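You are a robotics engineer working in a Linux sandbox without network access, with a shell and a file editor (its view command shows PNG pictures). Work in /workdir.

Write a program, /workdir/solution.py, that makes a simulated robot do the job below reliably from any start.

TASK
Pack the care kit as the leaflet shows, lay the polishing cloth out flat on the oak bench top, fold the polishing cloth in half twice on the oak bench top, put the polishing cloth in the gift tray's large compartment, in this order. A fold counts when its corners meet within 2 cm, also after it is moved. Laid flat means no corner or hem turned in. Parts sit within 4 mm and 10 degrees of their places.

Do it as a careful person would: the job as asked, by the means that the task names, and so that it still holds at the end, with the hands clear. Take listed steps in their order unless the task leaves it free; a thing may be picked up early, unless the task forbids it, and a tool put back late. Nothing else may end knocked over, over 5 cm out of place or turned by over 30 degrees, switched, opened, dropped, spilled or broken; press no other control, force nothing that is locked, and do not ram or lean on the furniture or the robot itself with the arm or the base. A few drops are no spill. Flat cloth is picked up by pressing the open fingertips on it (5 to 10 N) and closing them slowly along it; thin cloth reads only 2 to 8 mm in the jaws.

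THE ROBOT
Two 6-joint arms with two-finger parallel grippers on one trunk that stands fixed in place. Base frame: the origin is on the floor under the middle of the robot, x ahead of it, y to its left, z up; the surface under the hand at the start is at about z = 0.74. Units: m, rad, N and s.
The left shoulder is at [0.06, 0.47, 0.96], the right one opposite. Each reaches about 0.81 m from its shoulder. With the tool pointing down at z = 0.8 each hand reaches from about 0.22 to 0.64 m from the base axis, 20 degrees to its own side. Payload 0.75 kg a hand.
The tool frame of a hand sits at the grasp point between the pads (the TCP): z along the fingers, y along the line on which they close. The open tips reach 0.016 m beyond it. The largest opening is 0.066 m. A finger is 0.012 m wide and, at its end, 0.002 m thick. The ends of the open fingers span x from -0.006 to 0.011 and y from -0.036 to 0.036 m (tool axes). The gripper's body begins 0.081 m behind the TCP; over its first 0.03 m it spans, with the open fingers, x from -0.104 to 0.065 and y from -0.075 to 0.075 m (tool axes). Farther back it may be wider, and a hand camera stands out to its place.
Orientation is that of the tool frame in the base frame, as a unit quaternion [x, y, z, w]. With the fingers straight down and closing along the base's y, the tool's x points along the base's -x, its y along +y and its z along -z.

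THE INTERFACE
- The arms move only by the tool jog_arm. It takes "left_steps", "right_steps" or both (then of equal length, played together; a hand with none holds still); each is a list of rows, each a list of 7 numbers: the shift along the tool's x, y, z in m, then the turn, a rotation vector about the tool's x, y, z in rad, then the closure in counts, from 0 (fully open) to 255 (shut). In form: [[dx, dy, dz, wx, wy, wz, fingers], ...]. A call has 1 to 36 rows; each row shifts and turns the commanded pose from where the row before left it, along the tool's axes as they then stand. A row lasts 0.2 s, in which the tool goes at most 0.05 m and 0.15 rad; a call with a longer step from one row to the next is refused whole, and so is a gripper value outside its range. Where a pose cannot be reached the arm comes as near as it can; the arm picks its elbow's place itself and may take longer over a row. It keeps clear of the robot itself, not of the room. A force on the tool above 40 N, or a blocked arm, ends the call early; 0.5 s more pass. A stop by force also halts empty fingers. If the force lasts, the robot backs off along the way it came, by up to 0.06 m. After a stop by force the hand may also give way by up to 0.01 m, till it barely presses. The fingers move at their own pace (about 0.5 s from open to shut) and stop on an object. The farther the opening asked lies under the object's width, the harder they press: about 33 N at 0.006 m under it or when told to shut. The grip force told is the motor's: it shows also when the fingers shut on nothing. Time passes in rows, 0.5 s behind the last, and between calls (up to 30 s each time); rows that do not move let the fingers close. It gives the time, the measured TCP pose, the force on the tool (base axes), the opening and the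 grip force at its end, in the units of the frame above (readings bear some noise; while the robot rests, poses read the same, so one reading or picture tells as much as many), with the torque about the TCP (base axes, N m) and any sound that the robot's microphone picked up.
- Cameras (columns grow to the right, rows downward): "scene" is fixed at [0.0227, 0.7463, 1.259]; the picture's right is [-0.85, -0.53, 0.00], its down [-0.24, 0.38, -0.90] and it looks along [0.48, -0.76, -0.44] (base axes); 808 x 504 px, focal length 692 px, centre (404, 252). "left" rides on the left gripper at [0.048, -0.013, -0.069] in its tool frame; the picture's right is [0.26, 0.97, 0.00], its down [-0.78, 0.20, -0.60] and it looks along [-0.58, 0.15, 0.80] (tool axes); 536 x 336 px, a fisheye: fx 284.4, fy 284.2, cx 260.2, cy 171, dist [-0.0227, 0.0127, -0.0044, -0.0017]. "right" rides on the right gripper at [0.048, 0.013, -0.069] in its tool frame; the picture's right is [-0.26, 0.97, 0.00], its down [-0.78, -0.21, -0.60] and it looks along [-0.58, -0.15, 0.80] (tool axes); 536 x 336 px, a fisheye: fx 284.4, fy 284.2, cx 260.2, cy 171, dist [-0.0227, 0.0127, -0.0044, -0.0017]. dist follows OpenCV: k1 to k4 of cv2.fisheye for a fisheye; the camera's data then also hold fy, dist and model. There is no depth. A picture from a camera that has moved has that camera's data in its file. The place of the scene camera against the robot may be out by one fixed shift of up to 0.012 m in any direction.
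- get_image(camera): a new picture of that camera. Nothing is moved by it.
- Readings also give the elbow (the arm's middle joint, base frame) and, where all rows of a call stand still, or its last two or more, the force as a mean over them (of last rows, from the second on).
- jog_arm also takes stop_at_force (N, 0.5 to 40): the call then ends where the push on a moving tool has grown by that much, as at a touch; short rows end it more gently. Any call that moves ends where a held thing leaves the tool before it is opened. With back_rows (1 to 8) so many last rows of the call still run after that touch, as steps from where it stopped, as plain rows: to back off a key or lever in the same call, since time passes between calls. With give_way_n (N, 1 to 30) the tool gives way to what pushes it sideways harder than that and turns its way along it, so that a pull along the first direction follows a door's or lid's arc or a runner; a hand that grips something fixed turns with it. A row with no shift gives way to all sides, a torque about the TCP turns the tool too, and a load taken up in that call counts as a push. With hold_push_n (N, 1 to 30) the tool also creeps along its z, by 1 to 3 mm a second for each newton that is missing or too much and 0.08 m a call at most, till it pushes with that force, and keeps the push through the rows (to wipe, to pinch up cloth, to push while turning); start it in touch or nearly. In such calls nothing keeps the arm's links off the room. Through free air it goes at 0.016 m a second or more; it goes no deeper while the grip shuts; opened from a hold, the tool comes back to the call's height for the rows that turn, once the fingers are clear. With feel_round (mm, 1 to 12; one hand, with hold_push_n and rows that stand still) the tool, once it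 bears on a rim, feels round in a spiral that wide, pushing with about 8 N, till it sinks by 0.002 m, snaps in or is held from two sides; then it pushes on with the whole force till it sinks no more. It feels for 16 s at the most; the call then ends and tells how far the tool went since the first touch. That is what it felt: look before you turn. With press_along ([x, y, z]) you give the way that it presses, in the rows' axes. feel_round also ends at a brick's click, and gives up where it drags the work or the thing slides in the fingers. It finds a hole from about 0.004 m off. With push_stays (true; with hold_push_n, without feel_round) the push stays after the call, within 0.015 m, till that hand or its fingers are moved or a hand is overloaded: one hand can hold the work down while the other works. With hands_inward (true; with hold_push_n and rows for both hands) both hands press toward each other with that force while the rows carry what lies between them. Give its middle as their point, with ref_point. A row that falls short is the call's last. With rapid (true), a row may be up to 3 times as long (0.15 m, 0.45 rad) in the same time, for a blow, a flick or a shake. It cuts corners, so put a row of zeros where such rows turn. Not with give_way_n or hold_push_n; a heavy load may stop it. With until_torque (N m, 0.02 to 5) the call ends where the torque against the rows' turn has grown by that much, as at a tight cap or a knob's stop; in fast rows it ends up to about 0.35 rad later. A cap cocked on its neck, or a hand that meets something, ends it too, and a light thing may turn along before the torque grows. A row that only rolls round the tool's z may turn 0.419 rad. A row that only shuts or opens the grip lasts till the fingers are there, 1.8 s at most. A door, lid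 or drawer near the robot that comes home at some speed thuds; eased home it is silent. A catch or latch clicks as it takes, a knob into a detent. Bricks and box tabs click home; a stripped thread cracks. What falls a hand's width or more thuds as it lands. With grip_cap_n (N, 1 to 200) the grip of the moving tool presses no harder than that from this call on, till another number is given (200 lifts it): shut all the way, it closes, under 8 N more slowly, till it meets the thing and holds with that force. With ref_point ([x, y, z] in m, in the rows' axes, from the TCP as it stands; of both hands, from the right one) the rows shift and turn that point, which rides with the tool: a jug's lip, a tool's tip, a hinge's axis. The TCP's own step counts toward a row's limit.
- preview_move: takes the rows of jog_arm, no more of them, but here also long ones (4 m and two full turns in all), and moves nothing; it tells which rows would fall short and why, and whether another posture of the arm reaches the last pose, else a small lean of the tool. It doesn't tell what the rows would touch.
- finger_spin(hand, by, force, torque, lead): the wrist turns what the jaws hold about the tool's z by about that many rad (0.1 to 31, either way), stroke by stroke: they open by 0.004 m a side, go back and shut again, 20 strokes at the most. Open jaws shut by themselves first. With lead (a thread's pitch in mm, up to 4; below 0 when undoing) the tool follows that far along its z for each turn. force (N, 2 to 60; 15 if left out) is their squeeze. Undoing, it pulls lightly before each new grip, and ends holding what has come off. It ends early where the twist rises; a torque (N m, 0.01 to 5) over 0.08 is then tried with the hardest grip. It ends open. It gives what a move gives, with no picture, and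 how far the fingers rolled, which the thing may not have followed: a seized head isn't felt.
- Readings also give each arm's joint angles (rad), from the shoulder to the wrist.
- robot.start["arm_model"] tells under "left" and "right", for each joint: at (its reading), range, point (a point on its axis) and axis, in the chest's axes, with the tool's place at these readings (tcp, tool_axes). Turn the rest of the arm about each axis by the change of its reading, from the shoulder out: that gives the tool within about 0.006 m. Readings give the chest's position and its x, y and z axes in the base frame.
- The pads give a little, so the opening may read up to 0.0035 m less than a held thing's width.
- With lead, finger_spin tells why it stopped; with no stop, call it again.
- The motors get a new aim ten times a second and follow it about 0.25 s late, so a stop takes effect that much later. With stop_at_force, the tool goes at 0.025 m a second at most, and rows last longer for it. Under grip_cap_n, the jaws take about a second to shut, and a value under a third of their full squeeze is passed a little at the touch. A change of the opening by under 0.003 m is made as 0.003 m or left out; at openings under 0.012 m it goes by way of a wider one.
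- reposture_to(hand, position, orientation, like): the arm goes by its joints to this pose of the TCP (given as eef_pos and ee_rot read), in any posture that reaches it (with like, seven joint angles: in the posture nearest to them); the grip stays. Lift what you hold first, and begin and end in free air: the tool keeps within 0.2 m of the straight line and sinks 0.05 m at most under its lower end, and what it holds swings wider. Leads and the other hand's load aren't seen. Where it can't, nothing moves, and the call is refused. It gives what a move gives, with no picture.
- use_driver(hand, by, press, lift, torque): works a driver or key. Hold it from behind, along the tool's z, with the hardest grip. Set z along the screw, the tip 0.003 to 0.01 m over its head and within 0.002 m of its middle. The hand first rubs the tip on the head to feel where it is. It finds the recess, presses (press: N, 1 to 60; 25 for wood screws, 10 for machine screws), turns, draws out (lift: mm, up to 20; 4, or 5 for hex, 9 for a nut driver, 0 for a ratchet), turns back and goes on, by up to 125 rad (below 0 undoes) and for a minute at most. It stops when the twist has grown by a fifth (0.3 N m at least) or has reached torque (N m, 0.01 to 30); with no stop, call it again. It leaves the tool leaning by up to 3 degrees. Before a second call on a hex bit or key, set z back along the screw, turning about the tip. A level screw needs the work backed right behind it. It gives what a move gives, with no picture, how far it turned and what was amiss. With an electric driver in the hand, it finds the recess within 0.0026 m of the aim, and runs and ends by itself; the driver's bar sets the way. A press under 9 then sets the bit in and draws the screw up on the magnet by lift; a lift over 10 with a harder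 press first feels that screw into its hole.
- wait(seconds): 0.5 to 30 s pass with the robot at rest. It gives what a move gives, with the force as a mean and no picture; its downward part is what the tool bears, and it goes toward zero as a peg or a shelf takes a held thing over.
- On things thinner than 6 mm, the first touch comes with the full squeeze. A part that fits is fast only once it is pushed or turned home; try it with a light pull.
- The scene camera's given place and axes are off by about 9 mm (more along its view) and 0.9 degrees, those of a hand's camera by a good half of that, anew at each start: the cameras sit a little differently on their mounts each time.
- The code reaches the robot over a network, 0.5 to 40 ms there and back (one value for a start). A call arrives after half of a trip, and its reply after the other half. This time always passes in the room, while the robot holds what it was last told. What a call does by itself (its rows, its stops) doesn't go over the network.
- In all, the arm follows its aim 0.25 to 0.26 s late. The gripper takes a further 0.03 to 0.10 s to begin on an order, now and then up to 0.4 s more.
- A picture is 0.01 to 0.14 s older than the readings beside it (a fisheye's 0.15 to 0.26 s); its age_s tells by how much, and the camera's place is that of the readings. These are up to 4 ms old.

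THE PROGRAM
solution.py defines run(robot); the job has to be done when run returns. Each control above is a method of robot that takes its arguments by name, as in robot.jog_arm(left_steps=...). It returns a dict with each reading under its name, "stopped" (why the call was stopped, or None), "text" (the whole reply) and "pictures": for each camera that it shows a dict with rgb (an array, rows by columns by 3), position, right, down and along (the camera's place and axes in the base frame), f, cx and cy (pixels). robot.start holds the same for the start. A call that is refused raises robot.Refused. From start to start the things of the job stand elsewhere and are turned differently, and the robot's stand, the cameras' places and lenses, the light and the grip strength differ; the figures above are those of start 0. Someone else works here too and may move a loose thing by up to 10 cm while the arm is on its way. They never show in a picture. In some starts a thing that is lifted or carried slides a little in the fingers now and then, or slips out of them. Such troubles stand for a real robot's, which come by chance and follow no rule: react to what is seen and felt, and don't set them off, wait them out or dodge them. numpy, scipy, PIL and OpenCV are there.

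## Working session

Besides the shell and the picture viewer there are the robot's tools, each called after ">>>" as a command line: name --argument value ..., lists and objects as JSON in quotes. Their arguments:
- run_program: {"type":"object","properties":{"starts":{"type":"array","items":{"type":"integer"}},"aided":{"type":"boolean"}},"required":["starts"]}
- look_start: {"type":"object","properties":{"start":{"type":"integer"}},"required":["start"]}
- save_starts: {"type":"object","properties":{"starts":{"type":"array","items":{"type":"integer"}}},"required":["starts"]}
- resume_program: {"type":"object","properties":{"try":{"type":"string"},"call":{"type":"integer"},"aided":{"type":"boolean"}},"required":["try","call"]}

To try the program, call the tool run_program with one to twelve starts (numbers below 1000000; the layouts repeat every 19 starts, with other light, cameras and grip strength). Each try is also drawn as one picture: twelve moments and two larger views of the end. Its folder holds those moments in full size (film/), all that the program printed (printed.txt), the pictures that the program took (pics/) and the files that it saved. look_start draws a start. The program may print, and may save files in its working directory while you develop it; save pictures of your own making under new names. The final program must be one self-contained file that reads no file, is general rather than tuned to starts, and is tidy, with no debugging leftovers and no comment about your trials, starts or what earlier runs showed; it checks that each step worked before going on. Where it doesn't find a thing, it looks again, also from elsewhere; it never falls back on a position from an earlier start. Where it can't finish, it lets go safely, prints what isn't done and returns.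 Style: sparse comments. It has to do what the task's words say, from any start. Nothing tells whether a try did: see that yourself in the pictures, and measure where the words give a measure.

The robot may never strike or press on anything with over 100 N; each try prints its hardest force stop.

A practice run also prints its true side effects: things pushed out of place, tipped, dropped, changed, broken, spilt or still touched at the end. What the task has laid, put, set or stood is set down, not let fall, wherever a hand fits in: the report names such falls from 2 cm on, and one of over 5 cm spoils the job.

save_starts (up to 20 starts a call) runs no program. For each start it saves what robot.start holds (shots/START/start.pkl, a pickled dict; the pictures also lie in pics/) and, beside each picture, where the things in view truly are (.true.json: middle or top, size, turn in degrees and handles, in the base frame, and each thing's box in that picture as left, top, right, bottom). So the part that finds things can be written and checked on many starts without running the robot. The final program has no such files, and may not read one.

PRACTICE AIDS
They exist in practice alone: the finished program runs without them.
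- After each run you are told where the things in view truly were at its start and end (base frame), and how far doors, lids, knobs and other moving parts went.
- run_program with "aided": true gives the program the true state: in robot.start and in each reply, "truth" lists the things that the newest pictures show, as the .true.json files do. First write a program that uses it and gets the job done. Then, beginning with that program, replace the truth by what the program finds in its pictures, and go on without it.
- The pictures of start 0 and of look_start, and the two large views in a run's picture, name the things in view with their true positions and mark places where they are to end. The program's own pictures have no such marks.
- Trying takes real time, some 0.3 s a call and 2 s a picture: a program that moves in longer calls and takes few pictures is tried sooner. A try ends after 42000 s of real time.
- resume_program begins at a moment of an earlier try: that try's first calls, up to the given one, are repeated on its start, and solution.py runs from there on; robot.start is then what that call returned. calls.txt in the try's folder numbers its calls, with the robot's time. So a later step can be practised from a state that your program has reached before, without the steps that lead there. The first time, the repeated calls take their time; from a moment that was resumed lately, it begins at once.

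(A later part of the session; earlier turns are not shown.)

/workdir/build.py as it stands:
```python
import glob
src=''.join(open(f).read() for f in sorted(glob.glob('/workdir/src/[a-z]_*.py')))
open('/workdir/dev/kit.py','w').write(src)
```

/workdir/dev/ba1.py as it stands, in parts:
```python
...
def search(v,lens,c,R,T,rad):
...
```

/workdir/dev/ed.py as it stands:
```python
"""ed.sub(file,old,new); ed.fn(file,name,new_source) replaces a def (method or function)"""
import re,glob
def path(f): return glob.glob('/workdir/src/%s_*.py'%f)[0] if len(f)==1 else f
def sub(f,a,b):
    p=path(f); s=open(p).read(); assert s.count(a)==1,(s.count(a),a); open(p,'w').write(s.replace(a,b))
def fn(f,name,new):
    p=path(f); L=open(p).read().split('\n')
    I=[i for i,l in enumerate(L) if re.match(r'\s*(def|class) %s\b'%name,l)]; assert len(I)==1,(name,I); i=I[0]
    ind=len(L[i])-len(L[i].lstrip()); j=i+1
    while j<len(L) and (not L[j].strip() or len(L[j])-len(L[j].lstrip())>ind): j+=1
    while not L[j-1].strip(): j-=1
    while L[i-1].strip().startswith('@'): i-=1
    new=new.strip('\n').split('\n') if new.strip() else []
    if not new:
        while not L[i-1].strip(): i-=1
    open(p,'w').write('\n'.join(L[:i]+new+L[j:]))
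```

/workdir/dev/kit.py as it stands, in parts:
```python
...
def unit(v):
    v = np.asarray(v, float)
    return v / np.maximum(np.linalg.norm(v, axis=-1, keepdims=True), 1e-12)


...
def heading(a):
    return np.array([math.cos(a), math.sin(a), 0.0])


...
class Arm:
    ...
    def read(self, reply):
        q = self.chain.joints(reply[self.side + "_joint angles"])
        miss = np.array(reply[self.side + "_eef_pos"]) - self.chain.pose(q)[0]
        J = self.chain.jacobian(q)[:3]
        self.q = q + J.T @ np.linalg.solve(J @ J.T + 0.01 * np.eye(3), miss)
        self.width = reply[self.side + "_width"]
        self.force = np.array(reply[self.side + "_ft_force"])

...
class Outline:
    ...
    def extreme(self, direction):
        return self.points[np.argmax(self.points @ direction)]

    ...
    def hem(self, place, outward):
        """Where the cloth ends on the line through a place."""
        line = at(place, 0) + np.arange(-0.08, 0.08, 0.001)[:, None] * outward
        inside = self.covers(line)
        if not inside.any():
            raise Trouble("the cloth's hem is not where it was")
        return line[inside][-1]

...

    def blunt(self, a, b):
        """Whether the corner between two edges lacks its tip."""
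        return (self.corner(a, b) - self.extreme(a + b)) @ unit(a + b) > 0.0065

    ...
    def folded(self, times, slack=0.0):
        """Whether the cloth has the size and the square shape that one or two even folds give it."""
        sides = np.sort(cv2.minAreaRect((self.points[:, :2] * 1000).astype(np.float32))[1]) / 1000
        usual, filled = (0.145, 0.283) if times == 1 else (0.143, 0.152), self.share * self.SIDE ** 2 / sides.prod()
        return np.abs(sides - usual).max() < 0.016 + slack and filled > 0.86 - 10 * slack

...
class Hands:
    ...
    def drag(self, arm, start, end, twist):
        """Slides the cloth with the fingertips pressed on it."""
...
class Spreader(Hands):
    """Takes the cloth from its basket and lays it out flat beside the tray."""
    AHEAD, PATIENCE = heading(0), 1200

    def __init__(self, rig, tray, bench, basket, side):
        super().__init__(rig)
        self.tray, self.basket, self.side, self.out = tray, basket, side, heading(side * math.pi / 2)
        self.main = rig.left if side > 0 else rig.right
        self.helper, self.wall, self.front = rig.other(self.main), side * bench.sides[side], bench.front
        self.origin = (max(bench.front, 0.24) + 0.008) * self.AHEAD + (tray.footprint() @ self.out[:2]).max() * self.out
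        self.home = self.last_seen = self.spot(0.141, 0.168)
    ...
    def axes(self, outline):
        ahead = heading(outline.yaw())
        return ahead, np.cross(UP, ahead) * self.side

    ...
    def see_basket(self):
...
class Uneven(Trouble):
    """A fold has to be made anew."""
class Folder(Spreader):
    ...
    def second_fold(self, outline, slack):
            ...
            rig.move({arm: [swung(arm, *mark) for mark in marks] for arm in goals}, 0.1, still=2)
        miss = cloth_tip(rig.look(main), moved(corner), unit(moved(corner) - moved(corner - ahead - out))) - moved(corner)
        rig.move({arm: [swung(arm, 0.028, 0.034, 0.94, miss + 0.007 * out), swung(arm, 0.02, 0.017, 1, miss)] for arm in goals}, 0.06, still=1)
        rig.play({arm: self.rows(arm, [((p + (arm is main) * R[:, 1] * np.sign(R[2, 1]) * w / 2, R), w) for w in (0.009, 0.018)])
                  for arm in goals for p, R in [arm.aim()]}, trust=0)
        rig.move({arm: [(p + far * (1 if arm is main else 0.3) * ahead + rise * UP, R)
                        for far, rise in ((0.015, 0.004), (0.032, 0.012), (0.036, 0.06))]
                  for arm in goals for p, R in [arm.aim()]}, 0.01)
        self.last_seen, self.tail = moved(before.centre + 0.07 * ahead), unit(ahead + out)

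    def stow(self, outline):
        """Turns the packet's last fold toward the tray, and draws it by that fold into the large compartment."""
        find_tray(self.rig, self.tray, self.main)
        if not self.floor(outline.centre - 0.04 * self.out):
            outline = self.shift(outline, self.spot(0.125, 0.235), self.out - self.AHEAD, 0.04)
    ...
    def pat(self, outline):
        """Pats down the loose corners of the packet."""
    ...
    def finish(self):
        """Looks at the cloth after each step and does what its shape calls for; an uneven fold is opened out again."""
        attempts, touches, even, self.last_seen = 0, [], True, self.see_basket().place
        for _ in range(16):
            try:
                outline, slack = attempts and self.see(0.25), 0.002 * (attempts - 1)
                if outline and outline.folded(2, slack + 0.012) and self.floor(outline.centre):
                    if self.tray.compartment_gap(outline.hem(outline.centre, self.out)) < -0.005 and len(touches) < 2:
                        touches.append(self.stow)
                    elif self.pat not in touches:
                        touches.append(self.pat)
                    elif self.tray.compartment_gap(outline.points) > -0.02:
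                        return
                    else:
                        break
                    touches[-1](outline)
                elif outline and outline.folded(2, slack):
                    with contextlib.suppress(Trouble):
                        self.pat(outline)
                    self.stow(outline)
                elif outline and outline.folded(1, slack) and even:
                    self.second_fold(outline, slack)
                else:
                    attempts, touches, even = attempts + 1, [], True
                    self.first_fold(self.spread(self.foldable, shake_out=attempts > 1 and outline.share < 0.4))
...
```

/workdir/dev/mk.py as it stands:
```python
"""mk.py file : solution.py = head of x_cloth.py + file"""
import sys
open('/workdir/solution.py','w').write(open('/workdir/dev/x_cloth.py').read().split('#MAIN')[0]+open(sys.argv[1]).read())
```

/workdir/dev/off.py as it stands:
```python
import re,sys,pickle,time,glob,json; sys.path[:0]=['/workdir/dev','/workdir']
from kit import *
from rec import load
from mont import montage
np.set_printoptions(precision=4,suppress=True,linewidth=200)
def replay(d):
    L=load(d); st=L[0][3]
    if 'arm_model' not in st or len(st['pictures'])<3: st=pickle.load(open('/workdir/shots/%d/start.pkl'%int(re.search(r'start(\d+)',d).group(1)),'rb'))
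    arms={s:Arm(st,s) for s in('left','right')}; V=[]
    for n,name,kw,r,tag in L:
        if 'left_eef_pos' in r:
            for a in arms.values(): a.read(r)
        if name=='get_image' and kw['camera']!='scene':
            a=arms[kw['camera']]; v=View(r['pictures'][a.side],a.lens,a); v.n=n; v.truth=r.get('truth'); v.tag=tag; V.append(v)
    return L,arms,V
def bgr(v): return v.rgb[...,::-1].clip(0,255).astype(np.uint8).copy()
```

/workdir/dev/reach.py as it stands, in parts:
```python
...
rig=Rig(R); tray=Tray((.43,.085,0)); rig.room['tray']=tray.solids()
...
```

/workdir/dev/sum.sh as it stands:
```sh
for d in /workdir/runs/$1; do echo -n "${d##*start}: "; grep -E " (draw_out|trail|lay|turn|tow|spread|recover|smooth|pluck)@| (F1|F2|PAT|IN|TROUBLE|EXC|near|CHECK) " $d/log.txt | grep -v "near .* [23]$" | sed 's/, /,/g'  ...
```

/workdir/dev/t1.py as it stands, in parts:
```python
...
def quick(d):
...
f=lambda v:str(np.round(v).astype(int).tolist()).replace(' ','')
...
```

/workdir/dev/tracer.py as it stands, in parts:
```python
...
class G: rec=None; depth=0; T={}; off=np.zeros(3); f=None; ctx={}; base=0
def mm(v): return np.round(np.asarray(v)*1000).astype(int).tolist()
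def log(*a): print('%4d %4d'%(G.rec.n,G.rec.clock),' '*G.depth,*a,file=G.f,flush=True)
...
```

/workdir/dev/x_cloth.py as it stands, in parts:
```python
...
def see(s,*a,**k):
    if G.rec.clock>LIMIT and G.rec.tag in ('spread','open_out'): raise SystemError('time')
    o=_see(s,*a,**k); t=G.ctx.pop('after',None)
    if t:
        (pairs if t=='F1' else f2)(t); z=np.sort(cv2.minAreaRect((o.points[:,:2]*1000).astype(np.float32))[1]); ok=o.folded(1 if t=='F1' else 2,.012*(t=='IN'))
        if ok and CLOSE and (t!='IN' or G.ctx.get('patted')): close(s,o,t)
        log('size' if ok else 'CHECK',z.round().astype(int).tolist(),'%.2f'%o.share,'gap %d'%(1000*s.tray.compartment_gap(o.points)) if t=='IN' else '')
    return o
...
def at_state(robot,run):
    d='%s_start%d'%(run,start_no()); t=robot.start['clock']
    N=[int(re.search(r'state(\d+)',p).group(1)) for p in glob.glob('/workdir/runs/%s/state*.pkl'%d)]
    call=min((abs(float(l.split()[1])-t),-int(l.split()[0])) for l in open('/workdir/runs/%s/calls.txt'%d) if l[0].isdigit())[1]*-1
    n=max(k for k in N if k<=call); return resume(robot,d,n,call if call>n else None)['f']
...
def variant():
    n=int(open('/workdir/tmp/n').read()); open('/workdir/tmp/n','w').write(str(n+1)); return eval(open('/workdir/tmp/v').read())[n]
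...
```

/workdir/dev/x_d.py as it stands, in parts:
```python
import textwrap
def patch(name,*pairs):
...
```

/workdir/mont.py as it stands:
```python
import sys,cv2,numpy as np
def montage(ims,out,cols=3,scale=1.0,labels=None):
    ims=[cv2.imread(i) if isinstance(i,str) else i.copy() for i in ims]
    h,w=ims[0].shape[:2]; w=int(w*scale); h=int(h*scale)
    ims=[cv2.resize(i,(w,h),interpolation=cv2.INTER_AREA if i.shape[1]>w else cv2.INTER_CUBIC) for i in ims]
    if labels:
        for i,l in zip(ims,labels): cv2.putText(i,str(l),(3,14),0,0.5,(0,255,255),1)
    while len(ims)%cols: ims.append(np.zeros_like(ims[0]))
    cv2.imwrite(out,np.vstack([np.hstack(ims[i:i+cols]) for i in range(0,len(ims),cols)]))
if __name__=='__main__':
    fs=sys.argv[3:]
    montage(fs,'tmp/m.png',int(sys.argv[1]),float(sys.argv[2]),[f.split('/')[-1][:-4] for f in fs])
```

```bash
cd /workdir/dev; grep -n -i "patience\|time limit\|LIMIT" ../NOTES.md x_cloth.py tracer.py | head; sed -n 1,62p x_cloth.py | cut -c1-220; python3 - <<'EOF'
from ed import *
sub('k','''    def blunt(self, a, b):''','''    def flare(self, way, side):
        """How much longer the packet is at one side than about its middle, as when a corner has been drawn out."""
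        def length(*offsets):
            return np.mean([(self.hem(p + 0.03 * way, way) - self.hem(p - 0.03 * way, -way)) @ way
                            for p in self.centre + np.outer(offsets, side)])
        return length(0.04, 0.045, 0.05) - length(-0.03, -0.01, 0.01)

    def blunt(self, a, b):''')
sub('m','''unit(ahead + out)

    def stow''','''unit(ahead + out)
        packet = self.see(0.25)
        if packet.folded(2, slack) and packet.flare(*self.axes(packet)) > 0.0085 + slack:
            raise Uneven("the second fold is uneven")

    def stow''')
sub('m','''elif outline and outline.folded(2, slack):''','''elif outline and outline.folded(2, slack) and even:''')
sub('l','heading(0), 1200','heading(0), 1800')
EOF
python3 ../build.py; cat > x_q.py <<'EOF'
LIMIT=1e9
@guarded
def run(robot):
    V=variant(); f=at_state(robot,V[0]); G.ctx['f']=f; f.deadline=f.rig.clock+1200
    o=f.see(.25); log('FLARE',mm(o.flare(*f.axes(o))))
    src=__import__('textwrap').dedent(re.search(r'\n    def finish\(.*?\n(?=\n    def |\n\n)',open(kit.__file__).read(),re.S).group(0)).replace('0, [], True, self.see_basket().place','1, [], False, self.last_seen')
    ns={}; exec(src,kit.__dict__,ns); ns['finish'](f); log('END')
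EOF
python3 mk.py x_q.py; echo "[('213',)]*30" > ../tmp/v; echo 0 > ../tmp/n; grep -H "second_fold@" ../runs/213_*/log.txt | awk '{print $1,$2}'
```

```text
x_cloth.py:7:    if G.rec.clock>LIMIT and G.rec.tag in ('spread','open_out'): raise SystemError('time')
x_cloth.py:14:Folder.see=see; LIMIT=700; CLOSE=0
import sys; sys.path[:0]=['/workdir/dev']
from tracer import *
import glob
trace(Folder,'see see_basket draw_out take_middle trail lay turn tow open_out spread recover take_hem take_midline first_fold take_end second_fold take_fold stow smooth pluck pat shift take_corners move_basket finish',sa
_see=Folder.see
def see(s,*a,**k):
    if G.rec.clock>LIMIT and G.rec.tag in ('spread','open_out'): raise SystemError('time')
    o=_see(s,*a,**k); t=G.ctx.pop('after',None)
    if t:
        (pairs if t=='F1' else f2)(t); z=np.sort(cv2.minAreaRect((o.points[:,:2]*1000).astype(np.float32))[1]); ok=o.folded(1 if t=='F1' else 2,.012*(t=='IN'))
        if ok and CLOSE and (t!='IN' or G.ctx.get('patted')): close(s,o,t)
        log('size' if ok else 'CHECK',z.round().astype(int).tolist(),'%.2f'%o.share,'gap %d'%(1000*s.tray.compartment_gap(o.points)) if t=='IN' else '')
    return o
Folder.see=see; LIMIT=700; CLOSE=0
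def close(s,o,t):
    a,b=s.axes(o); tag=G.rec.tag; G.rec.tag='close'+t
    for k in dict(F1=(1,-1),F2=(1,),IN=(-1,))[t]:
        w=unit(k*a+b); inspect(s.rig,s.main,at(o.extreme(w)-.012*w,.745),.15,[(bearing(-w)+x,.6) for x in (-.6,.6)])
    G.rec.tag=tag
for n,t in dict(first_fold='F1',second_fold='F2',stow='IN',pat='IN').items():
    def w(fn,t=t):
        def g(*a):
            fn(*a)
            if fn.__name__=='pat' and not a[0].floor(a[1].centre): a[0].rig.look(a[0].main); f2('PAT')
            else: G.ctx['after']=t; G.ctx['patted']=fn.__name__=='pat'
        return g
    setattr(Folder,n,w(getattr(Folder,n)))
def C(): return np.array(truth('polishing cloth')['own_corners'])+G.off
_pinch=Folder.pinch
def pinch(s,arm,*a):
    r=_pinch(s,arm,*a); s.rig.look(arm); c=C()-arm.tips(); log('pinch',arm.side,r,'%.1f'%(arm.width*1000),mm(min(c,key=norm))); return r
Folder.pinch=pinch
_grip=Rig.grip
def grip(s,arms,*a,**k):
    if G.rec.tag in ('first_fold','second_fold'): s.look(s.right); log('release',*[mm(x.tips()-[0,0,.74]) for x in arms],cloth())
    _grip(s,arms,*a,**k)
Rig.grip=grip
_play=Rig.play
def play(s,rows,*a,**k):
    if G.rec.tag=='second_fold' and len(rows)==2 and len(rows[s.left])==2: s.look(s.right); log('release',*[mm(x.tips()-[0,0,.74]) for x in rows],cloth())
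    _play(s,rows,*a,**k)
Rig.play=play
_tm=Folder.take_midline
def tm(s,o): _tm(s,o); s.rig.look(s.main); log('pinched')
Folder.take_midline=tm
def at_state(robot,run):
    d='%s_start%d'%(run,start_no()); t=robot.start['clock']
    N=[int(re.search(r'state(\d+)',p).group(1)) for p in glob.glob('/workdir/runs/%s/state*.pkl'%d)]
    call=min((abs(float(l.split()[1])-t),-int(l.split()[0])) for l in open('/workdir/runs/%s/calls.txt'%d) if l[0].isdigit())[1]*-1
    n=max(k for k in N if k<=call); return resume(robot,d,n,call if call>n else None)['f']
def pairs(t='F1'):
    c=C(); b=min(([c[0]-c[1],c[3]-c[2]],[c[0]-c[3],c[1]-c[2]]),key=lambda r:max(map(norm,r))); log(t,mm(b)); return max(map(norm,b))
def f2(t='F2'):
    c=C(); c=c[np.argsort(c[:,2])]; d=max(norm((a-b)[:2]) for a in c for b in c); log(t,mm(c[1:]-c[0]),mm(d),mm(max(norm(a-b) for a in c for b in c))); return d
def setup(robot):
    rig=Rig(begin(robot)); tray,bench,basket=cached(rig)
    rig.room['parts']=[Solid(tray.pocket(n)+UP*h/2,np.eye(3),(0,0,h/2),rad) for n,rad,h in zip(Tray.POCKETS,(.01,.022,.015,.025,.01),(.064,.048,.076,.046,.064))]
    f=Folder(rig,tray,bench,basket,-1); G.ctx=dict(f=f,home=basket,quiet=('basket','walls')); f.last_seen=basket.place
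    return f
def variant():
    n=int(open('/workdir/tmp/n').read()); open('/workdir/tmp/n','w').write(str(n+1)); return eval(open('/workdir/tmp/v').read())[n]
#MAIN
../runs/213_start247/log.txt: 420
../runs/213_start248/log.txt: 413
../runs/213_start249/log.txt: 568
../runs/213_start250/log.txt: 491
../runs/213_start251/log.txt: 477
../runs/213_start252/log.txt: 419
../runs/213_start253/log.txt: 448
../runs/213_start254/log.txt: 405
../runs/213_start255/log.txt: 431
../runs/213_start256/log.txt: 398
../runs/213_start257/log.txt: 473
../runs/213_start258/log.txt: 426
```

>>> resume_program --try "213_start255" --call 431 --aided true

```text
start 255: the program ran to its end; ended at 1284 s after 260 calls; force stops 0; side effects: care basket was pushed out of place; picture: runs/218_start255/film.png
truly, at the start (base frame, m): silver dip jar middle [0.456, 0.273, 0.772], turned -86.0 degrees; gem wash bottle middle [0.516, 0.283, 0.786], turned 179.0 degrees; rouge stick middle [0.637, 0.207, 0.75], turned -170.0 degrees; polish stick middle [0.403, 0.286, 0.78], turned 180.0 degrees; buffing block middle [0.294, 0.279, 0.769], turned -131.0 degrees; polishing cloth middle [0.634, -0.456, 0.759], its own corners [[0.699, -0.346, 0.781], [0.526, -0.401, 0.745], [0.559, -0.557, 0.745], [0.73, -0.493, 0.747]], 40% lying open; oak bench top top [0.645, 0.085, 0.74], turned -90.0 degrees; gift tray's large compartment top [0.395, 0.085, 0.745], turned -90.0 degrees; gift tray middle [0.43, 0.085, 0.753], turned -90.0 degrees; care goods board middle [0.453, 0.273, 0.744], turned -86.0 degrees
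truly, at the end (base frame, m): silver dip jar middle [0.516, 0.128, 0.769], turned -117.0 degrees; gem wash bottle middle [0.516, 0.076, 0.783], turned 148.0 degrees; rouge stick middle [0.515, 0.175, 0.777], turned -155.0 degrees; polish stick middle [0.519, -0.006, 0.777], turned 94.0 degrees; buffing block middle [0.518, 0.033, 0.768], turned 92.0 degrees; polishing cloth middle [0.387, 0.071, 0.751], its own corners [[0.315, -0.002, 0.746], [0.326, 0.001, 0.748], [0.325, 0.004, 0.753], [0.331, 0.01, 0.746]], 26% lying open; oak bench top top [0.645, 0.085, 0.74], turned -90.0 degrees; gift tray's large compartment top [0.393, 0.081, 0.745], turned -89.0 degrees; gift tray middle [0.428, 0.082, 0.753], turned -89.0 degrees; care goods board middle [0.453, 0.273, 0.744], turned -86.0 degrees; care kit leaflet middle [0.79, 0.038, 0.873], turned -80.0 degrees
```

```bash
cd /workdir/dev; sh sum.sh '218_*'; grep FLARE ../runs/218*/log.txt; grep -E "release|second_fold@|take_corners|take_end" ../runs/218*/log.txt | cut -c1-200
```

```text
255: {438  F2 [[20,13,0],[-1,6,5],[7,1,11]] 24 24} trail32 trail42 u42 w97 lay97 smooth97 smooth97 smooth98 w98 FLAT.98(570,t1039) {597  F1 [[16,-37,0],[20,-10,10]]} u50 {647  F2 [[-8,18,0],[-2,11,2],[-2,12,9]] 20 20} {652  PAT [[-9,18,0],[-2,11,2],[-3,11,7]] 20 20} u26 {681  IN [[15,12,0],[10,4,2],[10,6,7]] 19 19} {691  IN [[16,12,0],[11,3,2],[10,6,7]] 20 20} 
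 438  797  FLARE 12
 586 1082   release [301, -73, 16] [522, -73, 8] [[546,-197,1],[281,-185,15],[260,-175,3],[530,-160,1]] 0.49
 621 1154    take_corners@616   w2.5/2.2 [[606,-242,1],[339,-250,11],[326,-244,17],[585,-208,1]] 0.47
 621 1154   take_end@608   w2.5/2.2 [[606,-242,1],[339,-250,11],[326,-244,17],[585,-208,1]] 0.47
 631 1169   release [414, -90, 22] [396, -176, 16] [[412,-209,1],[403,-201,16],[408,-197,32],[404,-189,2]] 0.25
 641 1193  second_fold@597   w18.4/65.9 [[412,-208,1],[410,-197,3],[410,-196,10],[404,-190,1]] 0.26
```

```bash
cd /workdir/dev; awk '$1>=555 && $1<=612' ../runs/218*/log.txt | cut -c1-180; cat pv2.py; grep -n "def foldable" -A112 ../src/m_folds.py | sed -n 1,112p | cut -d- -f2-
```

```text
 557 1017   see@549  share 0.92 c[472, -202] short 15  w13.7/65.9 [[325,-341,3],[325,-77,11],[597,-61,2],[603,-327,1]] 0.98
 562 1027   tow@557   w13.7/11.5 [[252,-327,3],[259,-59,11],[532,-54,2],[531,-322,1]] 0.98
 570 1039   see@562  share 0.94 c[402, -190] short 14  w13.7/65.9 [[252,-327,3],[259,-59,11],[532,-54,2],[531,-322,1]] 0.98
 570 1039  spread@444  share 0.94 c[402, -190] short 14  w13.7/65.9 [[252,-327,3],[259,-59,11],[532,-54,2],[531,-322,1]] 0.98
 581 1070   take_midline@570   w2.2/2.2 [[272,-327,3],[286,-60,11],[511,-44,3],[518,-316,1]] 0.85
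 582 1070   pinched
 586 1082   release [301, -73, 16] [522, -73, 8] [[546,-197,1],[281,-185,15],[260,-175,3],[530,-160,1]] 0.49
 588 1090  first_fold@570   w24.8/24.8 [[546,-197,1],[282,-186,16],[262,-176,6],[530,-160,1]] 0.50
 597 1107  see@588  share 0.49 c[409, -122] short 77  w24.8/65.9 [[546,-197,1],[282,-186,16],[262,-176,6],[530,-160,1]] 0.50
 597 1107  F1 [[16, -37, 0], [20, -10, 10]]
 597 1107  size [145, 286] 0.49 
 602 1117    turn@597   w24.8/65.9 [[612,-246,1],[346,-242,16],[325,-232,5],[585,-208,1]] 0.50
 608 1124    see@602  share 0.48 c[470, -178] short 81  w24.8/65.9 [[612,-246,1],[346,-242,16],[325,-232,5],[585,-208,1]] 0.50
 608 1124   shift@597  share 0.48 c[470, -178] short 81  w24.8/65.9 [[612,-246,1],[346,-242,16],[325,-232,5],[585,-208,1]] 0.50
"""pv2.py cols scale RUN:first:count ... : pictures of a resumed run"""
from off import *
import glob
ims=[];lab=[]
for spec in sys.argv[3:]:
    r,idx=spec.split(':'); d=glob.glob('/workdir/runs/%s_*'%r)[0]
    P=[p['rgb'] for n,name,kw,x,tag in load(d) if name=='get_image' for p in x['pictures'].values()]
    for i in map(int,idx.split(',')): ims.append((255*(P[i][...,::-1]/255)**.75).astype(np.uint8)); lab.append('%s %d'%(r,i))
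montage(ims,'/workdir/tmp/m.png',int(sys.argv[1]),float(sys.argv[2]),lab)
31:    def foldable(self, outline):
        place, yaw = self.pinch_at(outline, *self.midline(outline)[self.helper])
        return abs(outline.yaw()) < 0.12 and next(self.stances(self.helper, [place], [yaw], self.SPAN), None) is not None

    def take_midline(self, outline):
        """Pinches both ends of the line that halves the cloth, a hand at each."""
        rig, helper, main, ends = self.rig, self.helper, self.main, self.midline(outline)
        facing = self.side_by_side({arm: self.pinch_at(outline, *ends[arm]) for arm in ends}, self.SPAN)
        for arm in ends:
            self.recheck(arm, outline)

        def pose(arm, height):
            return tip_pose(self.pinch_at(outline, *ends[arm])[0], height, facing[arm])
        rig.move({arm: [pose(arm, 0.05), pose(arm, 0.016)] for arm in ends}, 0.08, opening=self.SPAN, trust=1)
        rig.move({helper: [pose(helper, 0.006)], main: [pose(main, 0.003)]}, 0.04, trust=0)
        self.press(main, [(main.aim(), self.SPAN)] * 4, 5)
        for arm in ends:
            self.gather(arm)
        self.lift(helper, main, rise=0.02, still=2)
        if not (self.holds(helper) and self.holds(main)):
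            self.let_go(helper, main, opening=0.025)
            raise Trouble("the cloth cannot be pinched")

    def first_fold(self, outline):
        """Lets the cloth hang doubled from its middle line, and draws it onto the bench with the fold toward the tray."""
        self.take_midline(outline)
        holds = {arm: (at(arm.tips(), 0), arm.aim()[1]) for arm in self.rig.arms}
        middle, end = at(self.helper.tips() + self.main.tips(), 0) / 2, self.spot(0.155, 0.045)
        start = end + 0.18 * self.out

        def pose(arm, place, height, share, lean=0.0):
            (tips, R), turn = holds[arm], rz(-share * (self.side * math.pi / 2 + outline.yaw()))
            R = rot(np.cross(self.out, UP) * lean) @ turn @ blend(R, downward(bearing(-R[:, 0])), share)
            return self.over(arm, place + turn @ (tips - middle), height, R)
        up = [(middle, 0.15, 0)] + [(middle + t * (start - middle), 0.16, t) for t in (0.25, 0.5, 0.75, 1)]
        down = [(start + t * (end - start), height, 1, lean) for t, height, lean in
                ((0, 0.134, 0), (0.2, 0.122, 0), (0.38, 0.106, 0.03), (0.6, 0.072, 0.1), (0.78, 0.04, 0.2), (0.91, 0.022, 0.3), (1, 0.014, 0.3))]
        for marks, still in (([(middle, 0.09, 0)], 2), (up, 5), (down, 0)):
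            self.rig.move({arm: [pose(arm, *mark) for mark in marks] for arm in holds}, 0.1, still=still)
        self.let_go(*holds, opening=0.025)
        self.last_seen, self.tail = end + 0.07 * self.out, self.out

    def take_fold(self, arm, outline, place, inward):
        """Slips one finger, held as flat as there is room for, under a folded edge and shuts the jaws while they go on inward."""
        def pose(depth, height, opening=0.028):
            return finger_pose(edge + depth * inward, self.floor(edge) + height, R, opening)
        edge = outline.hem(place(), -inward)
        for lean in (0.78, 0.74, 0.66, 0.55):
            R = downward(wrap(2 * bearing(inward) + math.pi) / 2, lean, bearing(inward))
            if arm.solve(*pose(-0.02, 0), 0.002) is not None and self.rig.hand_gap(pose(-0.014, 0.002), 0.028, ("bench",)) > 0:
                break
        for bite in (0.008, 0.013, 0.018):
            self.hover(arm, outline.hem(place(), -inward), R, 0.04)
            self.recheck(arm, outline)
            edge = outline.hem(place(), -inward)
            if self.rig.hand_gap(pose(-0.014, 0.006), 0.028, ("bench",)) < 0:
                raise Trouble("the hand has no room at the cloth")
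            self.rig.move({arm: [pose(-0.014, 0.04), pose(-0.014, 0.014)]}, 0.08, opening=0.028, trust=1)
            self.rig.move({arm: [pose(-0.014, 0.001)]}, 0.04, trust=0)
            steps = [(-0.014, 0.028), *np.linspace((-0.014, 0.028), (bite, 0.028), 5),
                     *np.linspace((bite, 0.028), (bite + 0.012, 0), 8)] + [(bite + 0.012, 0)] * 2
            self.press(arm, [(pose(depth, 0.001, width), width) for depth, width in steps], 3)
            if self.holds(arm):
                return
            self.let_go(arm, opening=0.02)
        raise Trouble("the cloth cannot be taken by its fold")

    def take_corners(self, outline, entry, low):
        """Runs a finger under the strip's raised end and along it to the free corners, and shuts the jaws on both."""
        rig, arm, (ahead, out) = self.rig, self.main, self.axes(outline)
        R = rot(np.cross(UP, out) * 0.45) @ downward(bearing(-out), 0.72, bearing(ahead))
        rig.go(arm, arm.solve(*finger_pose(outline.corner(-ahead, out), 0.05, R, 0.05)), 0.05, alone=False, still=1)
        outline.refresh(rig.look(arm))
        start, clamp = entry - 0.015 * ahead, outline.corner(-ahead, out) - 0.027 * out + 0.017 * ahead
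        with contextlib.suppress(Stopped):
            rig.move({arm: [finger_pose(start, height, R, 0.05) for height in (0.025, 0.014)]}, 0.08, trust=1)
            rig.move({arm: [finger_pose(p, low, R, 0.05) for p in (start, entry + 0.018 * ahead, clamp)]}, 0.04, still=1)
            rig.play({arm: self.rows(arm, [(finger_pose(clamp, low, R, w), w) for w in np.r_[np.linspace(0.05, 0, 10), 0, 0]])})
        if not (self.holds(arm) and self.holds(self.helper)):
            rig.move({arm: [(arm.aim()[0] + 0.01 * UP, R)]}, 0.02, opening=max(arm.opening, 0.012))
            rig.move({arm: [(arm.aim()[0] - 0.03 * R[:, 2], R)]}, 0.05)

    def take_end(self, outline, slack):
        """Takes the strip's near end, with one hand at the fold and one at the free corners."""
        def fold_end():
            if not outline.even(slack):
                raise Uneven("the first fold is uneven")
            return outline.corner(-ahead, -out) + 0.014 * ahead
        rig, helper, (ahead, out) = self.rig, self.helper, self.axes(outline)
        if outline.width(out) > 0.141 + slack:
            raise Uneven("the first fold is off the middle")
        rig.park(self.main)
        self.take_fold(helper, outline, fold_end, out)
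        hold, first, R = at(helper.tips(), 0), helper.aim()[1], downward(bearing(ahead), 0.9, bearing(out))
        rig.move({helper: [self.over(helper, hold + 0.005 * out, 0.044, R)]}, 0.08, still=1, trust=1)
        for height, aside, low in ((0.055, 0.042, 0.007), (0.065, 0.032, 0.003)):
            if self.holds(helper) and not self.holds(self.main):
                for _ in range(3):
                    if helper.tips()[2] < BENCH_Z + height - 0.007:
                        rig.move({helper: [self.over(helper, hold + 0.16 * height * out, height, R)]}, 0.08, still=1, trust=0.8)
                self.take_corners(outline, outline.hem(hold + aside * out, -ahead), low)
        if not (self.holds(helper) and self.holds(self.main)):
            rig.move({helper: [self.over(helper, hold, 0.012, first)]}, 0.08)
            self.let_go(helper, opening=0.02)
            raise Trouble("the strip's end cannot be taken")

    def second_fold(self, outline, slack):
        """Turns the strip's near end over onto its far one, which the lift draws into the reach of both hands."""
        outline = self.shift(outline, self.spot(0.475 - self.origin[0], 0.153), self.out)
        rig, helper, main, before, (ahead, out) = self.rig, self.helper, self.main, copy.copy(outline), self.axes(outline)
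        corner, hem = before.corner(ahead, out), unit(before.corner(ahead, -out) - before.corner(ahead, out))
        self.take_end(outline, slack)
```

>>> resume_program --try "213_start247" --call 420 --aided true

```text
start 247: the program ran to its end; ended at 1967 s after 629 calls; force stops 0; side effects: care basket was pushed out of place; picture: runs/219_start247/film.png
truly, at the start (base frame, m): silver dip jar middle [0.445, 0.251, 0.772], turned 136.0 degrees; gem wash bottle middle [0.594, 0.18, 0.755], turned -173.0 degrees; rouge stick middle [0.316, 0.266, 0.78], turned 77.0 degrees; polish stick middle [0.387, 0.24, 0.78], turned 2.0 degrees; buffing block middle [0.367, 0.295, 0.771], turned 167.0 degrees; polishing cloth middle [0.572, -0.428, 0.759], its own corners [[0.676, -0.353, 0.781], [0.496, -0.334, 0.745], [0.464, -0.491, 0.745], [0.646, -0.5, 0.747]], 40% lying open; oak bench top top [0.645, 0.085, 0.74], turned -90.0 degrees; gift tray's large compartment top [0.396, 0.085, 0.745], turned -90.0 degrees; gift tray middle [0.43, 0.085, 0.753], turned -90.0 degrees; care goods board middle [0.44, 0.265, 0.744], turned -90.0 degrees
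truly, at the end (base frame, m): silver dip jar middle [0.519, 0.128, 0.769], turned 107.0 degrees; gem wash bottle middle [0.52, 0.079, 0.783], turned 84.0 degrees; rouge stick middle [0.519, 0.175, 0.777], turned 77.0 degrees; polish stick middle [0.519, -0.006, 0.777], turned 37.0 degrees; buffing block middle [0.519, 0.034, 0.768], turned -90.0 degrees; polishing cloth middle [0.424, -0.225, 0.742], its own corners [[0.286, -0.36, 0.758], [0.29, -0.091, 0.741], [0.563, -0.09, 0.741], [0.49, -0.319, 0.741]], 96% lying open; oak bench top top [0.645, 0.085, 0.74], turned -90.0 degrees; gift tray's large compartment top [0.396, 0.084, 0.745], turned -90.0 degrees; gift tray middle [0.43, 0.084, 0.753], turned -90.0 degrees; care goods board middle [0.44, 0.265, 0.744], turned -90.0 degrees
```

>>> resume_program --try "213_start248" --call 413 --aided true

```text
start 248: the program ran to its end; ended at 1340 s after 323 calls; force stops 0; side effects: care basket was pushed out of place; picture: runs/220_start248/film.png
truly, at the start (base frame, m): silver dip jar middle [0.44, 0.314, 0.769], turned 39.0 degrees; gem wash bottle middle [0.545, 0.292, 0.786], turned 25.0 degrees; rouge stick middle [0.501, 0.267, 0.78], turned -91.0 degrees; polish stick middle [0.381, 0.28, 0.78], turned 82.0 degrees; buffing block middle [0.295, 0.286, 0.771], turned -71.0 degrees; polishing cloth middle [0.577, -0.387, 0.759], its own corners [[0.698, -0.346, 0.781], [0.531, -0.275, 0.745], [0.455, -0.415, 0.745], [0.626, -0.477, 0.747]], 41% lying open; oak bench top top [0.645, 0.085, 0.74], turned -90.0 degrees; gift tray's large compartment top [0.395, 0.085, 0.745], turned -90.0 degrees; care goods board middle [0.434, 0.268, 0.744], turned -91.0 degrees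; gift tray middle [0.43, 0.085, 0.753], turned -90.0 degrees; small basket middle [0.574, -0.384, 0.77], turned -119.0 degrees; care kit leaflet middle [0.764, 0.177, 0.873], turned -80.0 degrees
truly, at the end (base frame, m): silver dip jar middle [0.515, 0.128, 0.769], turned -96.0 degrees; gem wash bottle middle [0.518, 0.076, 0.783], turned -36.0 degrees; rouge stick middle [0.515, 0.173, 0.777], turned -120.0 degrees; polish stick middle [0.52, -0.008, 0.777], turned 10.0 degrees; buffing block middle [0.519, 0.033, 0.768], turned 91.0 degrees; polishing cloth middle [0.389, 0.073, 0.751], its own corners [[0.313, 0.024, 0.746], [0.345, 0.024, 0.746], [0.308, 0.022, 0.768], [0.311, 0.005, 0.748]], 30% lying open; oak bench top top [0.645, 0.085, 0.74], turned -90.0 degrees; gift tray's large compartment top [0.394, 0.081, 0.745], turned -89.0 degrees; gift tray middle [0.429, 0.082, 0.753], turned -89.0 degrees; care goods board middle [0.434, 0.268, 0.744], turned -91.0 degrees; care kit leaflet middle [0.764, 0.177, 0.873], turned -80.0 degrees; teal t-shirt middle [0.627, 0.631, 0.766], its own corners (two of the hem, then the upper outer ends) [[0.604, 0.686, 0.746], [0.65, 0.66, 0.742], [0.593, 0.621, 0.741], [0.773, 0.632, 0.747]], the middle of its top edge [0.665, 0.591, 0.742], 20% lying open
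```

>>> resume_program --try "213_start254" --call 405 --aided true

```text
start 254: the program ran to its end; ended at 1220 s after 480 calls; force stops 0; side effects: care cloth on the floor; care basket was pushed out of place; picture: runs/221_start254/film.png
truly, at the start (base frame, m): silver dip jar middle [0.443, 0.265, 0.772], turned -90.0 degrees; gem wash bottle middle [0.558, 0.294, 0.786], turned 25.0 degrees; rouge stick middle [0.544, 0.214, 0.772], turned -174.0 degrees; polish stick middle [0.38, 0.206, 0.77], turned 6.0 degrees; buffing block middle [0.326, 0.265, 0.771], turned -90.0 degrees; polishing cloth middle [0.691, -0.315, 0.759], its own corners [[0.796, -0.241, 0.781], [0.616, -0.22, 0.745], [0.582, -0.377, 0.745], [0.764, -0.387, 0.747]], 40% lying open; oak bench top top [0.645, 0.085, 0.74], turned -90.0 degrees; gift tray's large compartment top [0.396, 0.085, 0.745], turned -90.0 degrees; gift tray middle [0.43, 0.085, 0.753], turned -90.0 degrees; teal t-shirt middle [0.627, 0.63, 0.766], its own corners (two of the hem, then the upper outer ends) [[0.604, 0.685, 0.746], [0.651, 0.66, 0.742], [0.593, 0.621, 0.741], [0.773, 0.632, 0.747]], the middle of its top edge [0.665, 0.591, 0.742], 20% lying open
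truly, at the end (base frame, m): silver dip jar middle [0.517, 0.127, 0.769], turned -117.0 degrees; gem wash bottle middle [0.517, 0.077, 0.783], turned -1.0 degrees; rouge stick middle [0.517, 0.174, 0.777], turned 166.0 degrees; polish stick middle [0.517, -0.005, 0.777], turned 37.0 degrees; buffing block middle [0.518, 0.033, 0.768], turned -89.0 degrees; polishing cloth middle [0.261, -0.306, 0.018], its own corners [[0.185, -0.232, 0.001], [0.226, -0.405, 0.001], [0.272, -0.4, 0.014], [0.262, -0.304, 0.001]], 24% lying open; oak bench top top [0.645, 0.085, 0.74], turned -90.0 degrees; gift tray's large compartment top [0.394, 0.084, 0.745], turned -90.0 degrees; care goods board middle [0.44, 0.265, 0.744], turned -90.0 degrees
```

```bash
cd /workdir/dev; for r in 219 220 221; do sh sum.sh "${r}_*"; grep FLARE ../runs/${r}_*/log.txt; done
```

```text
247: {427  F2 [[-3,5,3],[4,4,4],[1,1,7]] 7 7} trail27 u27 !lay trail33 recover33 u34 w95 lay95 smooth95 smooth95 w93 w95 smooth95 w95 w94 w94 u93 w94 lay94 smooth94 pluck94 smooth94 pluck94 smooth90 pluck90 w93 w94 smooth96 smooth96 smooth96 smooth96 smooth96 w95 w96 smooth95 w96 lay96 smooth96 !smooth recover96 w95 w96 smooth97 u95 w96 lay96 smooth96 smooth96 smooth97 w95 w96 !spread recover96 {1049  EXC Trouble('the cloth does not lie flat') [('run',68),('finish',26),} 
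 427  773  FLARE -1
248: {420  F2 [[5,11,2],[2,4,3],[1,1,7]] 12 12} trail37 u39 w83 lay83 w96 w99 smooth99 pluck99 smooth99 pluck99 smooth99 pluck99 smooth99 smooth98 w98 FLAT.98(619,t1109) {646  F1 [[35,-60,4],[8,0,8]]} u48 {696  F2 [[15,-63,3],[20,-48,4],[21,-53,18]] 65 65} {701  PAT [[30,-51,0],[16,-63,1],[22,-61,3]] 65 65} u27 {730  IN [[32,0,0],[-2,-19,2],[-5,-2,22]] 39 43} recover30 
 420  735  FLARE -3
254: {412  F2 [[9,4,2],[0,5,2],[14,3,5]] 14 15} trail31 u31 !lay recover24 !spread recover24 recover24 recover24 recover24 recover24 recover24 recover24 recover24 recover24 recover24 recover24 recover24 recover24 recover24 recover24 recover24 {885  EXC Trouble('the cloth does not lie evenly folded in the compartment')} 
 412  713  FLARE 0
```

```bash
cd /workdir/dev; sed -n 1,34p ../runs/221*/log.txt | cut -c1-210; echo; grep -B9 -A6 "lay@.*RAISED" ../runs/219*/log.txt | cut -c1-210; grep -n "    def recover" -A24 ../src/l_folder.py
```

```text
 412  713  see@405  share 0.25 c[385, -142] short 109  w18.2/66.0 [[413,-228,1],[427,-225,6],[422,-224,3],[413,-223,3]] 0.27
 412  713  F2 [[9, 4, 2], [0, 5, 2], [14, 3, 5]] 14 15
 412  713  size [143, 149] 0.25 
 412  713  FLARE 0
 418  722  see@412  share 0.25 c[384, -142] short 113  w18.2/66.0 [[413,-228,1],[427,-225,6],[422,-224,3],[413,-223,3]] 0.27
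 424  732   see@418  share 0.25 c[385, -142] short 109  w18.2/66.0 [[413,-228,1],[427,-225,6],[422,-224,3],[413,-223,3]] 0.27
 430  750    pinch right True 4.0 [49, -123, -14]
 430  750   take_middle@424   w18.2/4.0 [[411,-229,1],[425,-226,5],[420,-225,3],[411,-224,3]] 0.25
 435  764   trail@430   w18.2/39.9 [[396,-258,2],[471,-297,1],[478,-279,3],[404,-255,1]] 0.31
 441  772   see@435  share 0.29 c[513, -241] short 101  w18.2/65.7 [[396,-258,2],[471,-297,1],[478,-279,3],[404,-255,1]] 0.31
 446  783    turn@441   w18.2/65.7 [[336,-229,1],[414,-196,1],[402,-175,3],[337,-220,1]] 0.31
 452  792    see@446  share 0.29 c[403, -134] short 107  w18.2/65.7 [[336,-229,1],[414,-196,1],[402,-175,3],[337,-220,1]] 0.31
 460  807     pinch left True 2.6 [69, -62, -12]
 460  807    take_hem@452 left  w2.6/65.7 [[316,-207,1],[414,-196,1],[401,-174,2],[326,-209,1]] 0.29
 479  832     pinch right True 2.6 [-35, -24, -18]
 479  832    take_hem@460 right  w2.6/2.6 [[261,-47,1],[349,-141,1],[341,-108,1],[270,-48,1]] 0.30
 481  843       stopped stopped in row 18 (left hand): the held thing left the tool; the commanded pose is now the measured 
 481  843    lay@479 RAISED Stopped('stopped in row 18 (left hand): the held thing left the tool; the commanded pose is now the measured o
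 481  843   open_out@441 RAISED Stopped('stopped in row 18 (left hand): the held thing left the tool; the commanded pose is now the measured o
 485  849   recover@481   w30.4/30.4 [[185,-232,-739],[226,-405,-739],[272,-400,-726],[262,-304,-739]] 0.24
 510  875   see@485 RAISED Trouble('the cloth is nowhere to be seen')
 510  875  spread@418 RAISED Trouble('the cloth is nowhere to be seen')
 510  875  recover@510   w66.0/66.0 [[185,-232,-739],[226,-405,-739],[272,-400,-726],[262,-304,-739]] 0.24
 535  898  see@510 RAISED Trouble('the cloth is nowhere to be seen')
 535  898  recover@535   w66.0/66.0 [[185,-232,-739],[226,-405,-739],[272,-400,-726],[262,-304,-739]] 0.24
 560  921  see@535 RAISED Trouble('the cloth is nowhere to be seen')
 560  921  recover@560   w66.0/66.0 [[185,-232,-739],[226,-405,-739],[272,-400,-726],[262,-304,-739]] 0.24
 585  944  see@560 RAISED Trouble('the cloth is nowhere to be seen')
 585  944  recover@585   w66.0/66.0 [[185,-232,-739],[226,-405,-739],[272,-400,-726],[262,-304,-739]] 0.24
 610  967  see@585 RAISED Trouble('the cloth is nowhere to be seen')
 610  967  recover@610   w66.0/66.0 [[185,-232,-739],[226,-405,-739],[272,-400,-726],[262,-304,-739]] 0.24
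 635  990  see@610 RAISED Trouble('the cloth is nowhere to be seen')
 635  990  recover@635   w66.0/66.0 [[185,-232,-739],[226,-405,-739],[272,-400,-726],[262,-304,-739]] 0.24
 660 1013  see@635 RAISED Trouble('the cloth is nowhere to be seen')

 450  819   trail@445   w18.0/40.3 [[406,-175,1],[544,-334,2],[495,-306,1],[409,-213,20]] 0.27
 456  827   see@450  share 0.24 c[518, -229] short 134  w18.0/66.0 [[406,-175,1],[544,-334,2],[495,-306,1],[409,-213,20]] 0.27
 461  839    turn@456   w18.0/66.0 [[314,-80,1],[378,-281,2],[340,-246,1],[307,-114,15]] 0.27
 467  847    see@461  share 0.24 c[394, -168] short 119  w18.0/66.0 [[314,-80,1],[378,-281,2],[340,-246,1],[307,-114,15]] 0.27
 475  862     pinch left True 2.5 [10, 14, -3]
 475  862    take_hem@467 left  w2.5/66.0 [[348,-91,9],[379,-282,1],[340,-245,1],[307,-119,19]] 0.26
 483  874     pinch right True 2.0 [-39, -13, -25]
 483  874    take_hem@475 right  w2.5/2.0 [[341,-87,10],[387,-286,4],[350,-250,1],[309,-121,22]] 0.27
 484  879       stopped stopped in row 18 (left hand): the held thing left the tool; the commanded pose is now the measured 
 484  879    lay@483 RAISED Stopped('stopped in row 18 (left hand): the held thing left the tool; the commanded pose is now the measured o
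 484  879   open_out@456 RAISED Stopped('stopped in row 18 (left hand): the held thing left the tool; the commanded pose is now the measured o
 492  901    trail@487   w30.0/39.8 [[418,-252,7],[580,-306,1],[546,-283,6],[395,-249,1]] 0.33
 492  901   recover@484   w30.0/39.8 [[418,-252,7],[580,-306,1],[546,-283,6],[395,-249,1]] 0.33
 498  909   see@492  share 0.31 c[507, -200] short 129  w30.0/65.8 [[418,-252,7],[580,-306,1],[546,-283,6],[395,-249,1]] 0.33
 503  920    turn@498   w30.0/65.8 [[353,-203,5],[525,-203,1],[486,-190,7],[330,-199,1]] 0.34
 509  928    see@503  share 0.32 c[425, -123] short 127  w30.0/65.8 [[353,-203,5],[525,-203,1],[486,-190,7],[330,-199,1]] 0.34
460:    def recover(self):
461-        """Sets down whatever of the cloth the hands hold and raises them."""
462-        for arm in (self.helper, self.main):
463-            with contextlib.suppress(Trouble):
464-                holders = [a for a in self.rig.arms if self.holds(a)]
465-                if holders == [arm] and arm.tips()[2] > BENCH_Z + 0.025:
466-                    self.rig.park(self.rig.other(arm))
467-                    if arm is self.main:
468-                        self.trail()
469-                    else:
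470-                        heights = (max(0.06, arm.tips()[2] - BENCH_Z - 0.05), 0.012)
471-                        self.rig.move({arm: [self.over(arm, self.spot(0.13, 0.09), h, arm.upright()) for h in heights]}, 0.12)
472-            with contextlib.suppress(Trouble):
473-                if arm.opening == 0 or arm.tips()[2] < BENCH_Z + 0.05:
474-                    self.let_go(arm, opening=0.03)
```

```bash
cd /workdir/dev; grep -l "lay@.*RAISED" ../runs/1[5-9]*/log.txt ../runs/2*/log.txt | tr '\n' ' '; echo; grep -h "lay@.*RAISED" ../runs/1[5-9][0-9]_*/log.txt ../runs/2[0-9][0-9]_*/log.txt | cut -c1-220; echo; grep -E " (trail|lay|tow|smooth|pluck|spread|first_fold)@" ../runs/220*/log.txt | cut -c1-150
```

```text
../runs/219_start247/log.txt ../runs/221_start254/log.txt 
 484  879    lay@483 RAISED Stopped('stopped in row 18 (left hand): the held thing left the tool; the commanded pose is now the measured o
 481  843    lay@479 RAISED Stopped('stopped in row 18 (left hand): the held thing left the tool; the commanded pose is now the measured o

 443  786   trail@438   w18.3/40.0 [[404,-228,2],[502,-260,2],[493,-114,1],[434,-111,7]] 0.37
 492  880     tow@487   w13.6/11.8 [[302,-308,9],[554,-289,21],[545,-39,1],[322,-81,2]] 0.83
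 492  880    lay@476   w13.6/11.8 [[302,-308,9],[554,-289,21],[545,-39,1],[322,-81,2]] 0.83
 505  905   tow@500   w13.6/11.8 [[329,-550,9],[582,-528,20],[598,-275,1],[337,-287,13]] 0.96
 518  931   tow@513   w13.6/11.8 [[276,-349,9],[522,-316,21],[537,-62,1],[266,-80,12]] 0.99
 540  969    smooth@535 right  w13.6/12.1 [[290,-364,9],[550,-344,21],[556,-82,1],[287,-97,13]] 0.99
 540  969   pluck@524   w13.6/12.1 [[290,-364,9],[550,-344,21],[556,-82,1],[287,-97,13]] 0.99
 562 1005    smooth@557 right  w13.6/12.1 [[317,-388,8],[578,-370,20],[583,-105,1],[313,-121,12]] 0.99
 562 1005   pluck@546   w13.6/12.1 [[317,-388,8],[578,-370,20],[583,-105,1],[313,-121,12]] 0.99
 584 1045    smooth@579 right  w13.6/11.8 [[337,-407,8],[598,-390,21],[601,-123,1],[333,-140,13]] 0.99
 584 1045   pluck@568   w13.6/11.8 [[337,-407,8],[598,-390,21],[601,-123,1],[333,-140,13]] 0.99
 595 1064   smooth@590 right  w13.6/11.8 [[353,-420,9],[607,-404,23],[619,-137,1],[349,-153,12]] 0.99
 600 1077   smooth@595 right  w13.6/11.8 [[340,-407,10],[598,-389,21],[606,-124,1],[330,-132,9]] 0.98
 613 1100   tow@608   w13.6/11.5 [[257,-331,10],[512,-323,21],[532,-58,1],[255,-57,10]] 0.98
 619 1109  spread@426  share 0.95 c[395, -189] short 16  w13.6/65.7 [[257,-331,10],[512,-323,21],[532,-58,1],[255,-57,10]] 0.98
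 637 1154  first_fold@619   w25.4/25.4 [[558,-201,6],[523,-141,2],[279,-188,1],[287,-188,9]] 0.48
```

```bash
cd /workdir/dev; python3 - <<'EOF'
from off import *
import t1
for x in t1.quick(glob.glob('/workdir/runs/221_*')[0]):
    n,name,kw,r,tag=x
    if 'left_eef_pos' in r and 826<r['clock']<850: print(n,name,tag,r['clock'],[len(v) for k,v in kw.items() if 'steps' in k],np.round(r['left_eef_pos'],3),np.round(r['right_eef_pos'],3),r['left_width'],r['right_width'],r['left_ft_force'],r['right_ft_force'],(r.get('stopped') or '')[:60])
EOF
cat > x_q.py <<'EOF'
LIMIT=1e9
@guarded
def run(robot):
    V=variant(); f=at_state(robot,V[0]); f=getattr(f,'folder',f); G.ctx['f']=f; G.ctx['after']='F2'
    def nudge(inset=.005,far=.012,close=1):
        o=f.see(.25); ahead,out=f.axes(o); way=unit(ahead+.3*out); tip=o.extreme(way); log('FLARE',mm(o.flare(ahead,out)),'tip',mm(tip))
        f.drag(f.main,tip-inset*ahead,tip-(inset+far)*ahead,0); G.ctx['after']='F2'
    for st in V[1:]: exec(st,globals(),locals())
    o=f.see(.25); log('FLARE',mm(o.flare(*f.axes(o)))); f.pat(o)
EOF
python3 mk.py x_q.py; echo "[('213','nudge()')]*30" > ../tmp/v; echo 0 > ../tmp/n; grep -H "second_fold@" ../runs/{174_start151,174_start144,187_start222,172_start205,172_start207,158_start135}/log.txt | awk '{print $1,$2}'
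```

```text
475 jog_arm take_hem 827.2 [6] [0.328 0.037 0.784] [ 0.363 -0.121  0.771] 0.0026 0.038 [1.8, -1.9, 3.7] [2.7, 2.0, 5.3] 
476 jog_arm take_hem 828.1 [2] [0.328 0.037 0.784] [ 0.362 -0.12   0.76 ] 0.0026 0.0376 [0.0, -2.7, 3.9] [1.0, 0.9, 8.4] 
477 jog_arm take_hem 831.2 [13] [0.328 0.037 0.784] [ 0.379 -0.114  0.76 ] 0.0026 0.0026 [1.2, -2.4, 4.2] [-12.3, -11.0, 9.3] 
478 jog_arm take_hem 832.3 [3] [0.328 0.037 0.784] [ 0.38  -0.118  0.773] 0.0026 0.0026 [0.9, -2.3, 3.2] [1.1, 2.5, -7.8] 
480 jog_arm lay 838.3 [27, 27] [ 0.524 -0.095  1.044] [ 0.54  -0.318  1.053] 0.002 0.0026 [-6.1, 4.5, 0.9] [-23.7, -1.8, -10.6] 
481 jog_arm lay 843.3 [18, 18] [ 0.242 -0.113  0.759] [ 0.241 -0.341  0.769] 0.0007 0.0026 [0.9, -4.3, -0.7] [-3.8, 0.5, 1.7] stopped in row 18 (left hand): the held thing left the tool;
482 jog_arm recover 845.4 [3] [ 0.238 -0.113  0.76 ] [ 0.241 -0.341  0.769] 0.03 0.0026 [1.5, -5.0, 3.7] [-4.4, -0.5, 1.3] 
483 jog_arm recover 846.9 [5] [ 0.24  -0.111  0.82 ] [ 0.241 -0.341  0.769] 0.0304 0.0026 [-1.3, 0.7, -7.3] [-3.5, -0.5, 1.2] 
484 jog_arm recover 848.2 [3] [ 0.24  -0.111  0.82 ] [ 0.241 -0.341  0.769] 0.0304 0.0304 [-1.3, 2.2, -7.6] [-3.0, 0.4, 0.1] 
485 jog_arm recover 849.8 [5] [ 0.24  -0.111  0.82 ] [ 0.24  -0.341  0.838] 0.0304 0.0304 [-1.0, 1.8, -7.0] [-0.8, 0.6, -10.0] 
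../runs/174_start151/log.txt: 405
../runs/174_start144/log.txt: 402
../runs/187_start222/log.txt: 223
../runs/172_start205/log.txt: 235
../runs/172_start207/log.txt: 237
../runs/158_start135/log.txt: 415
```

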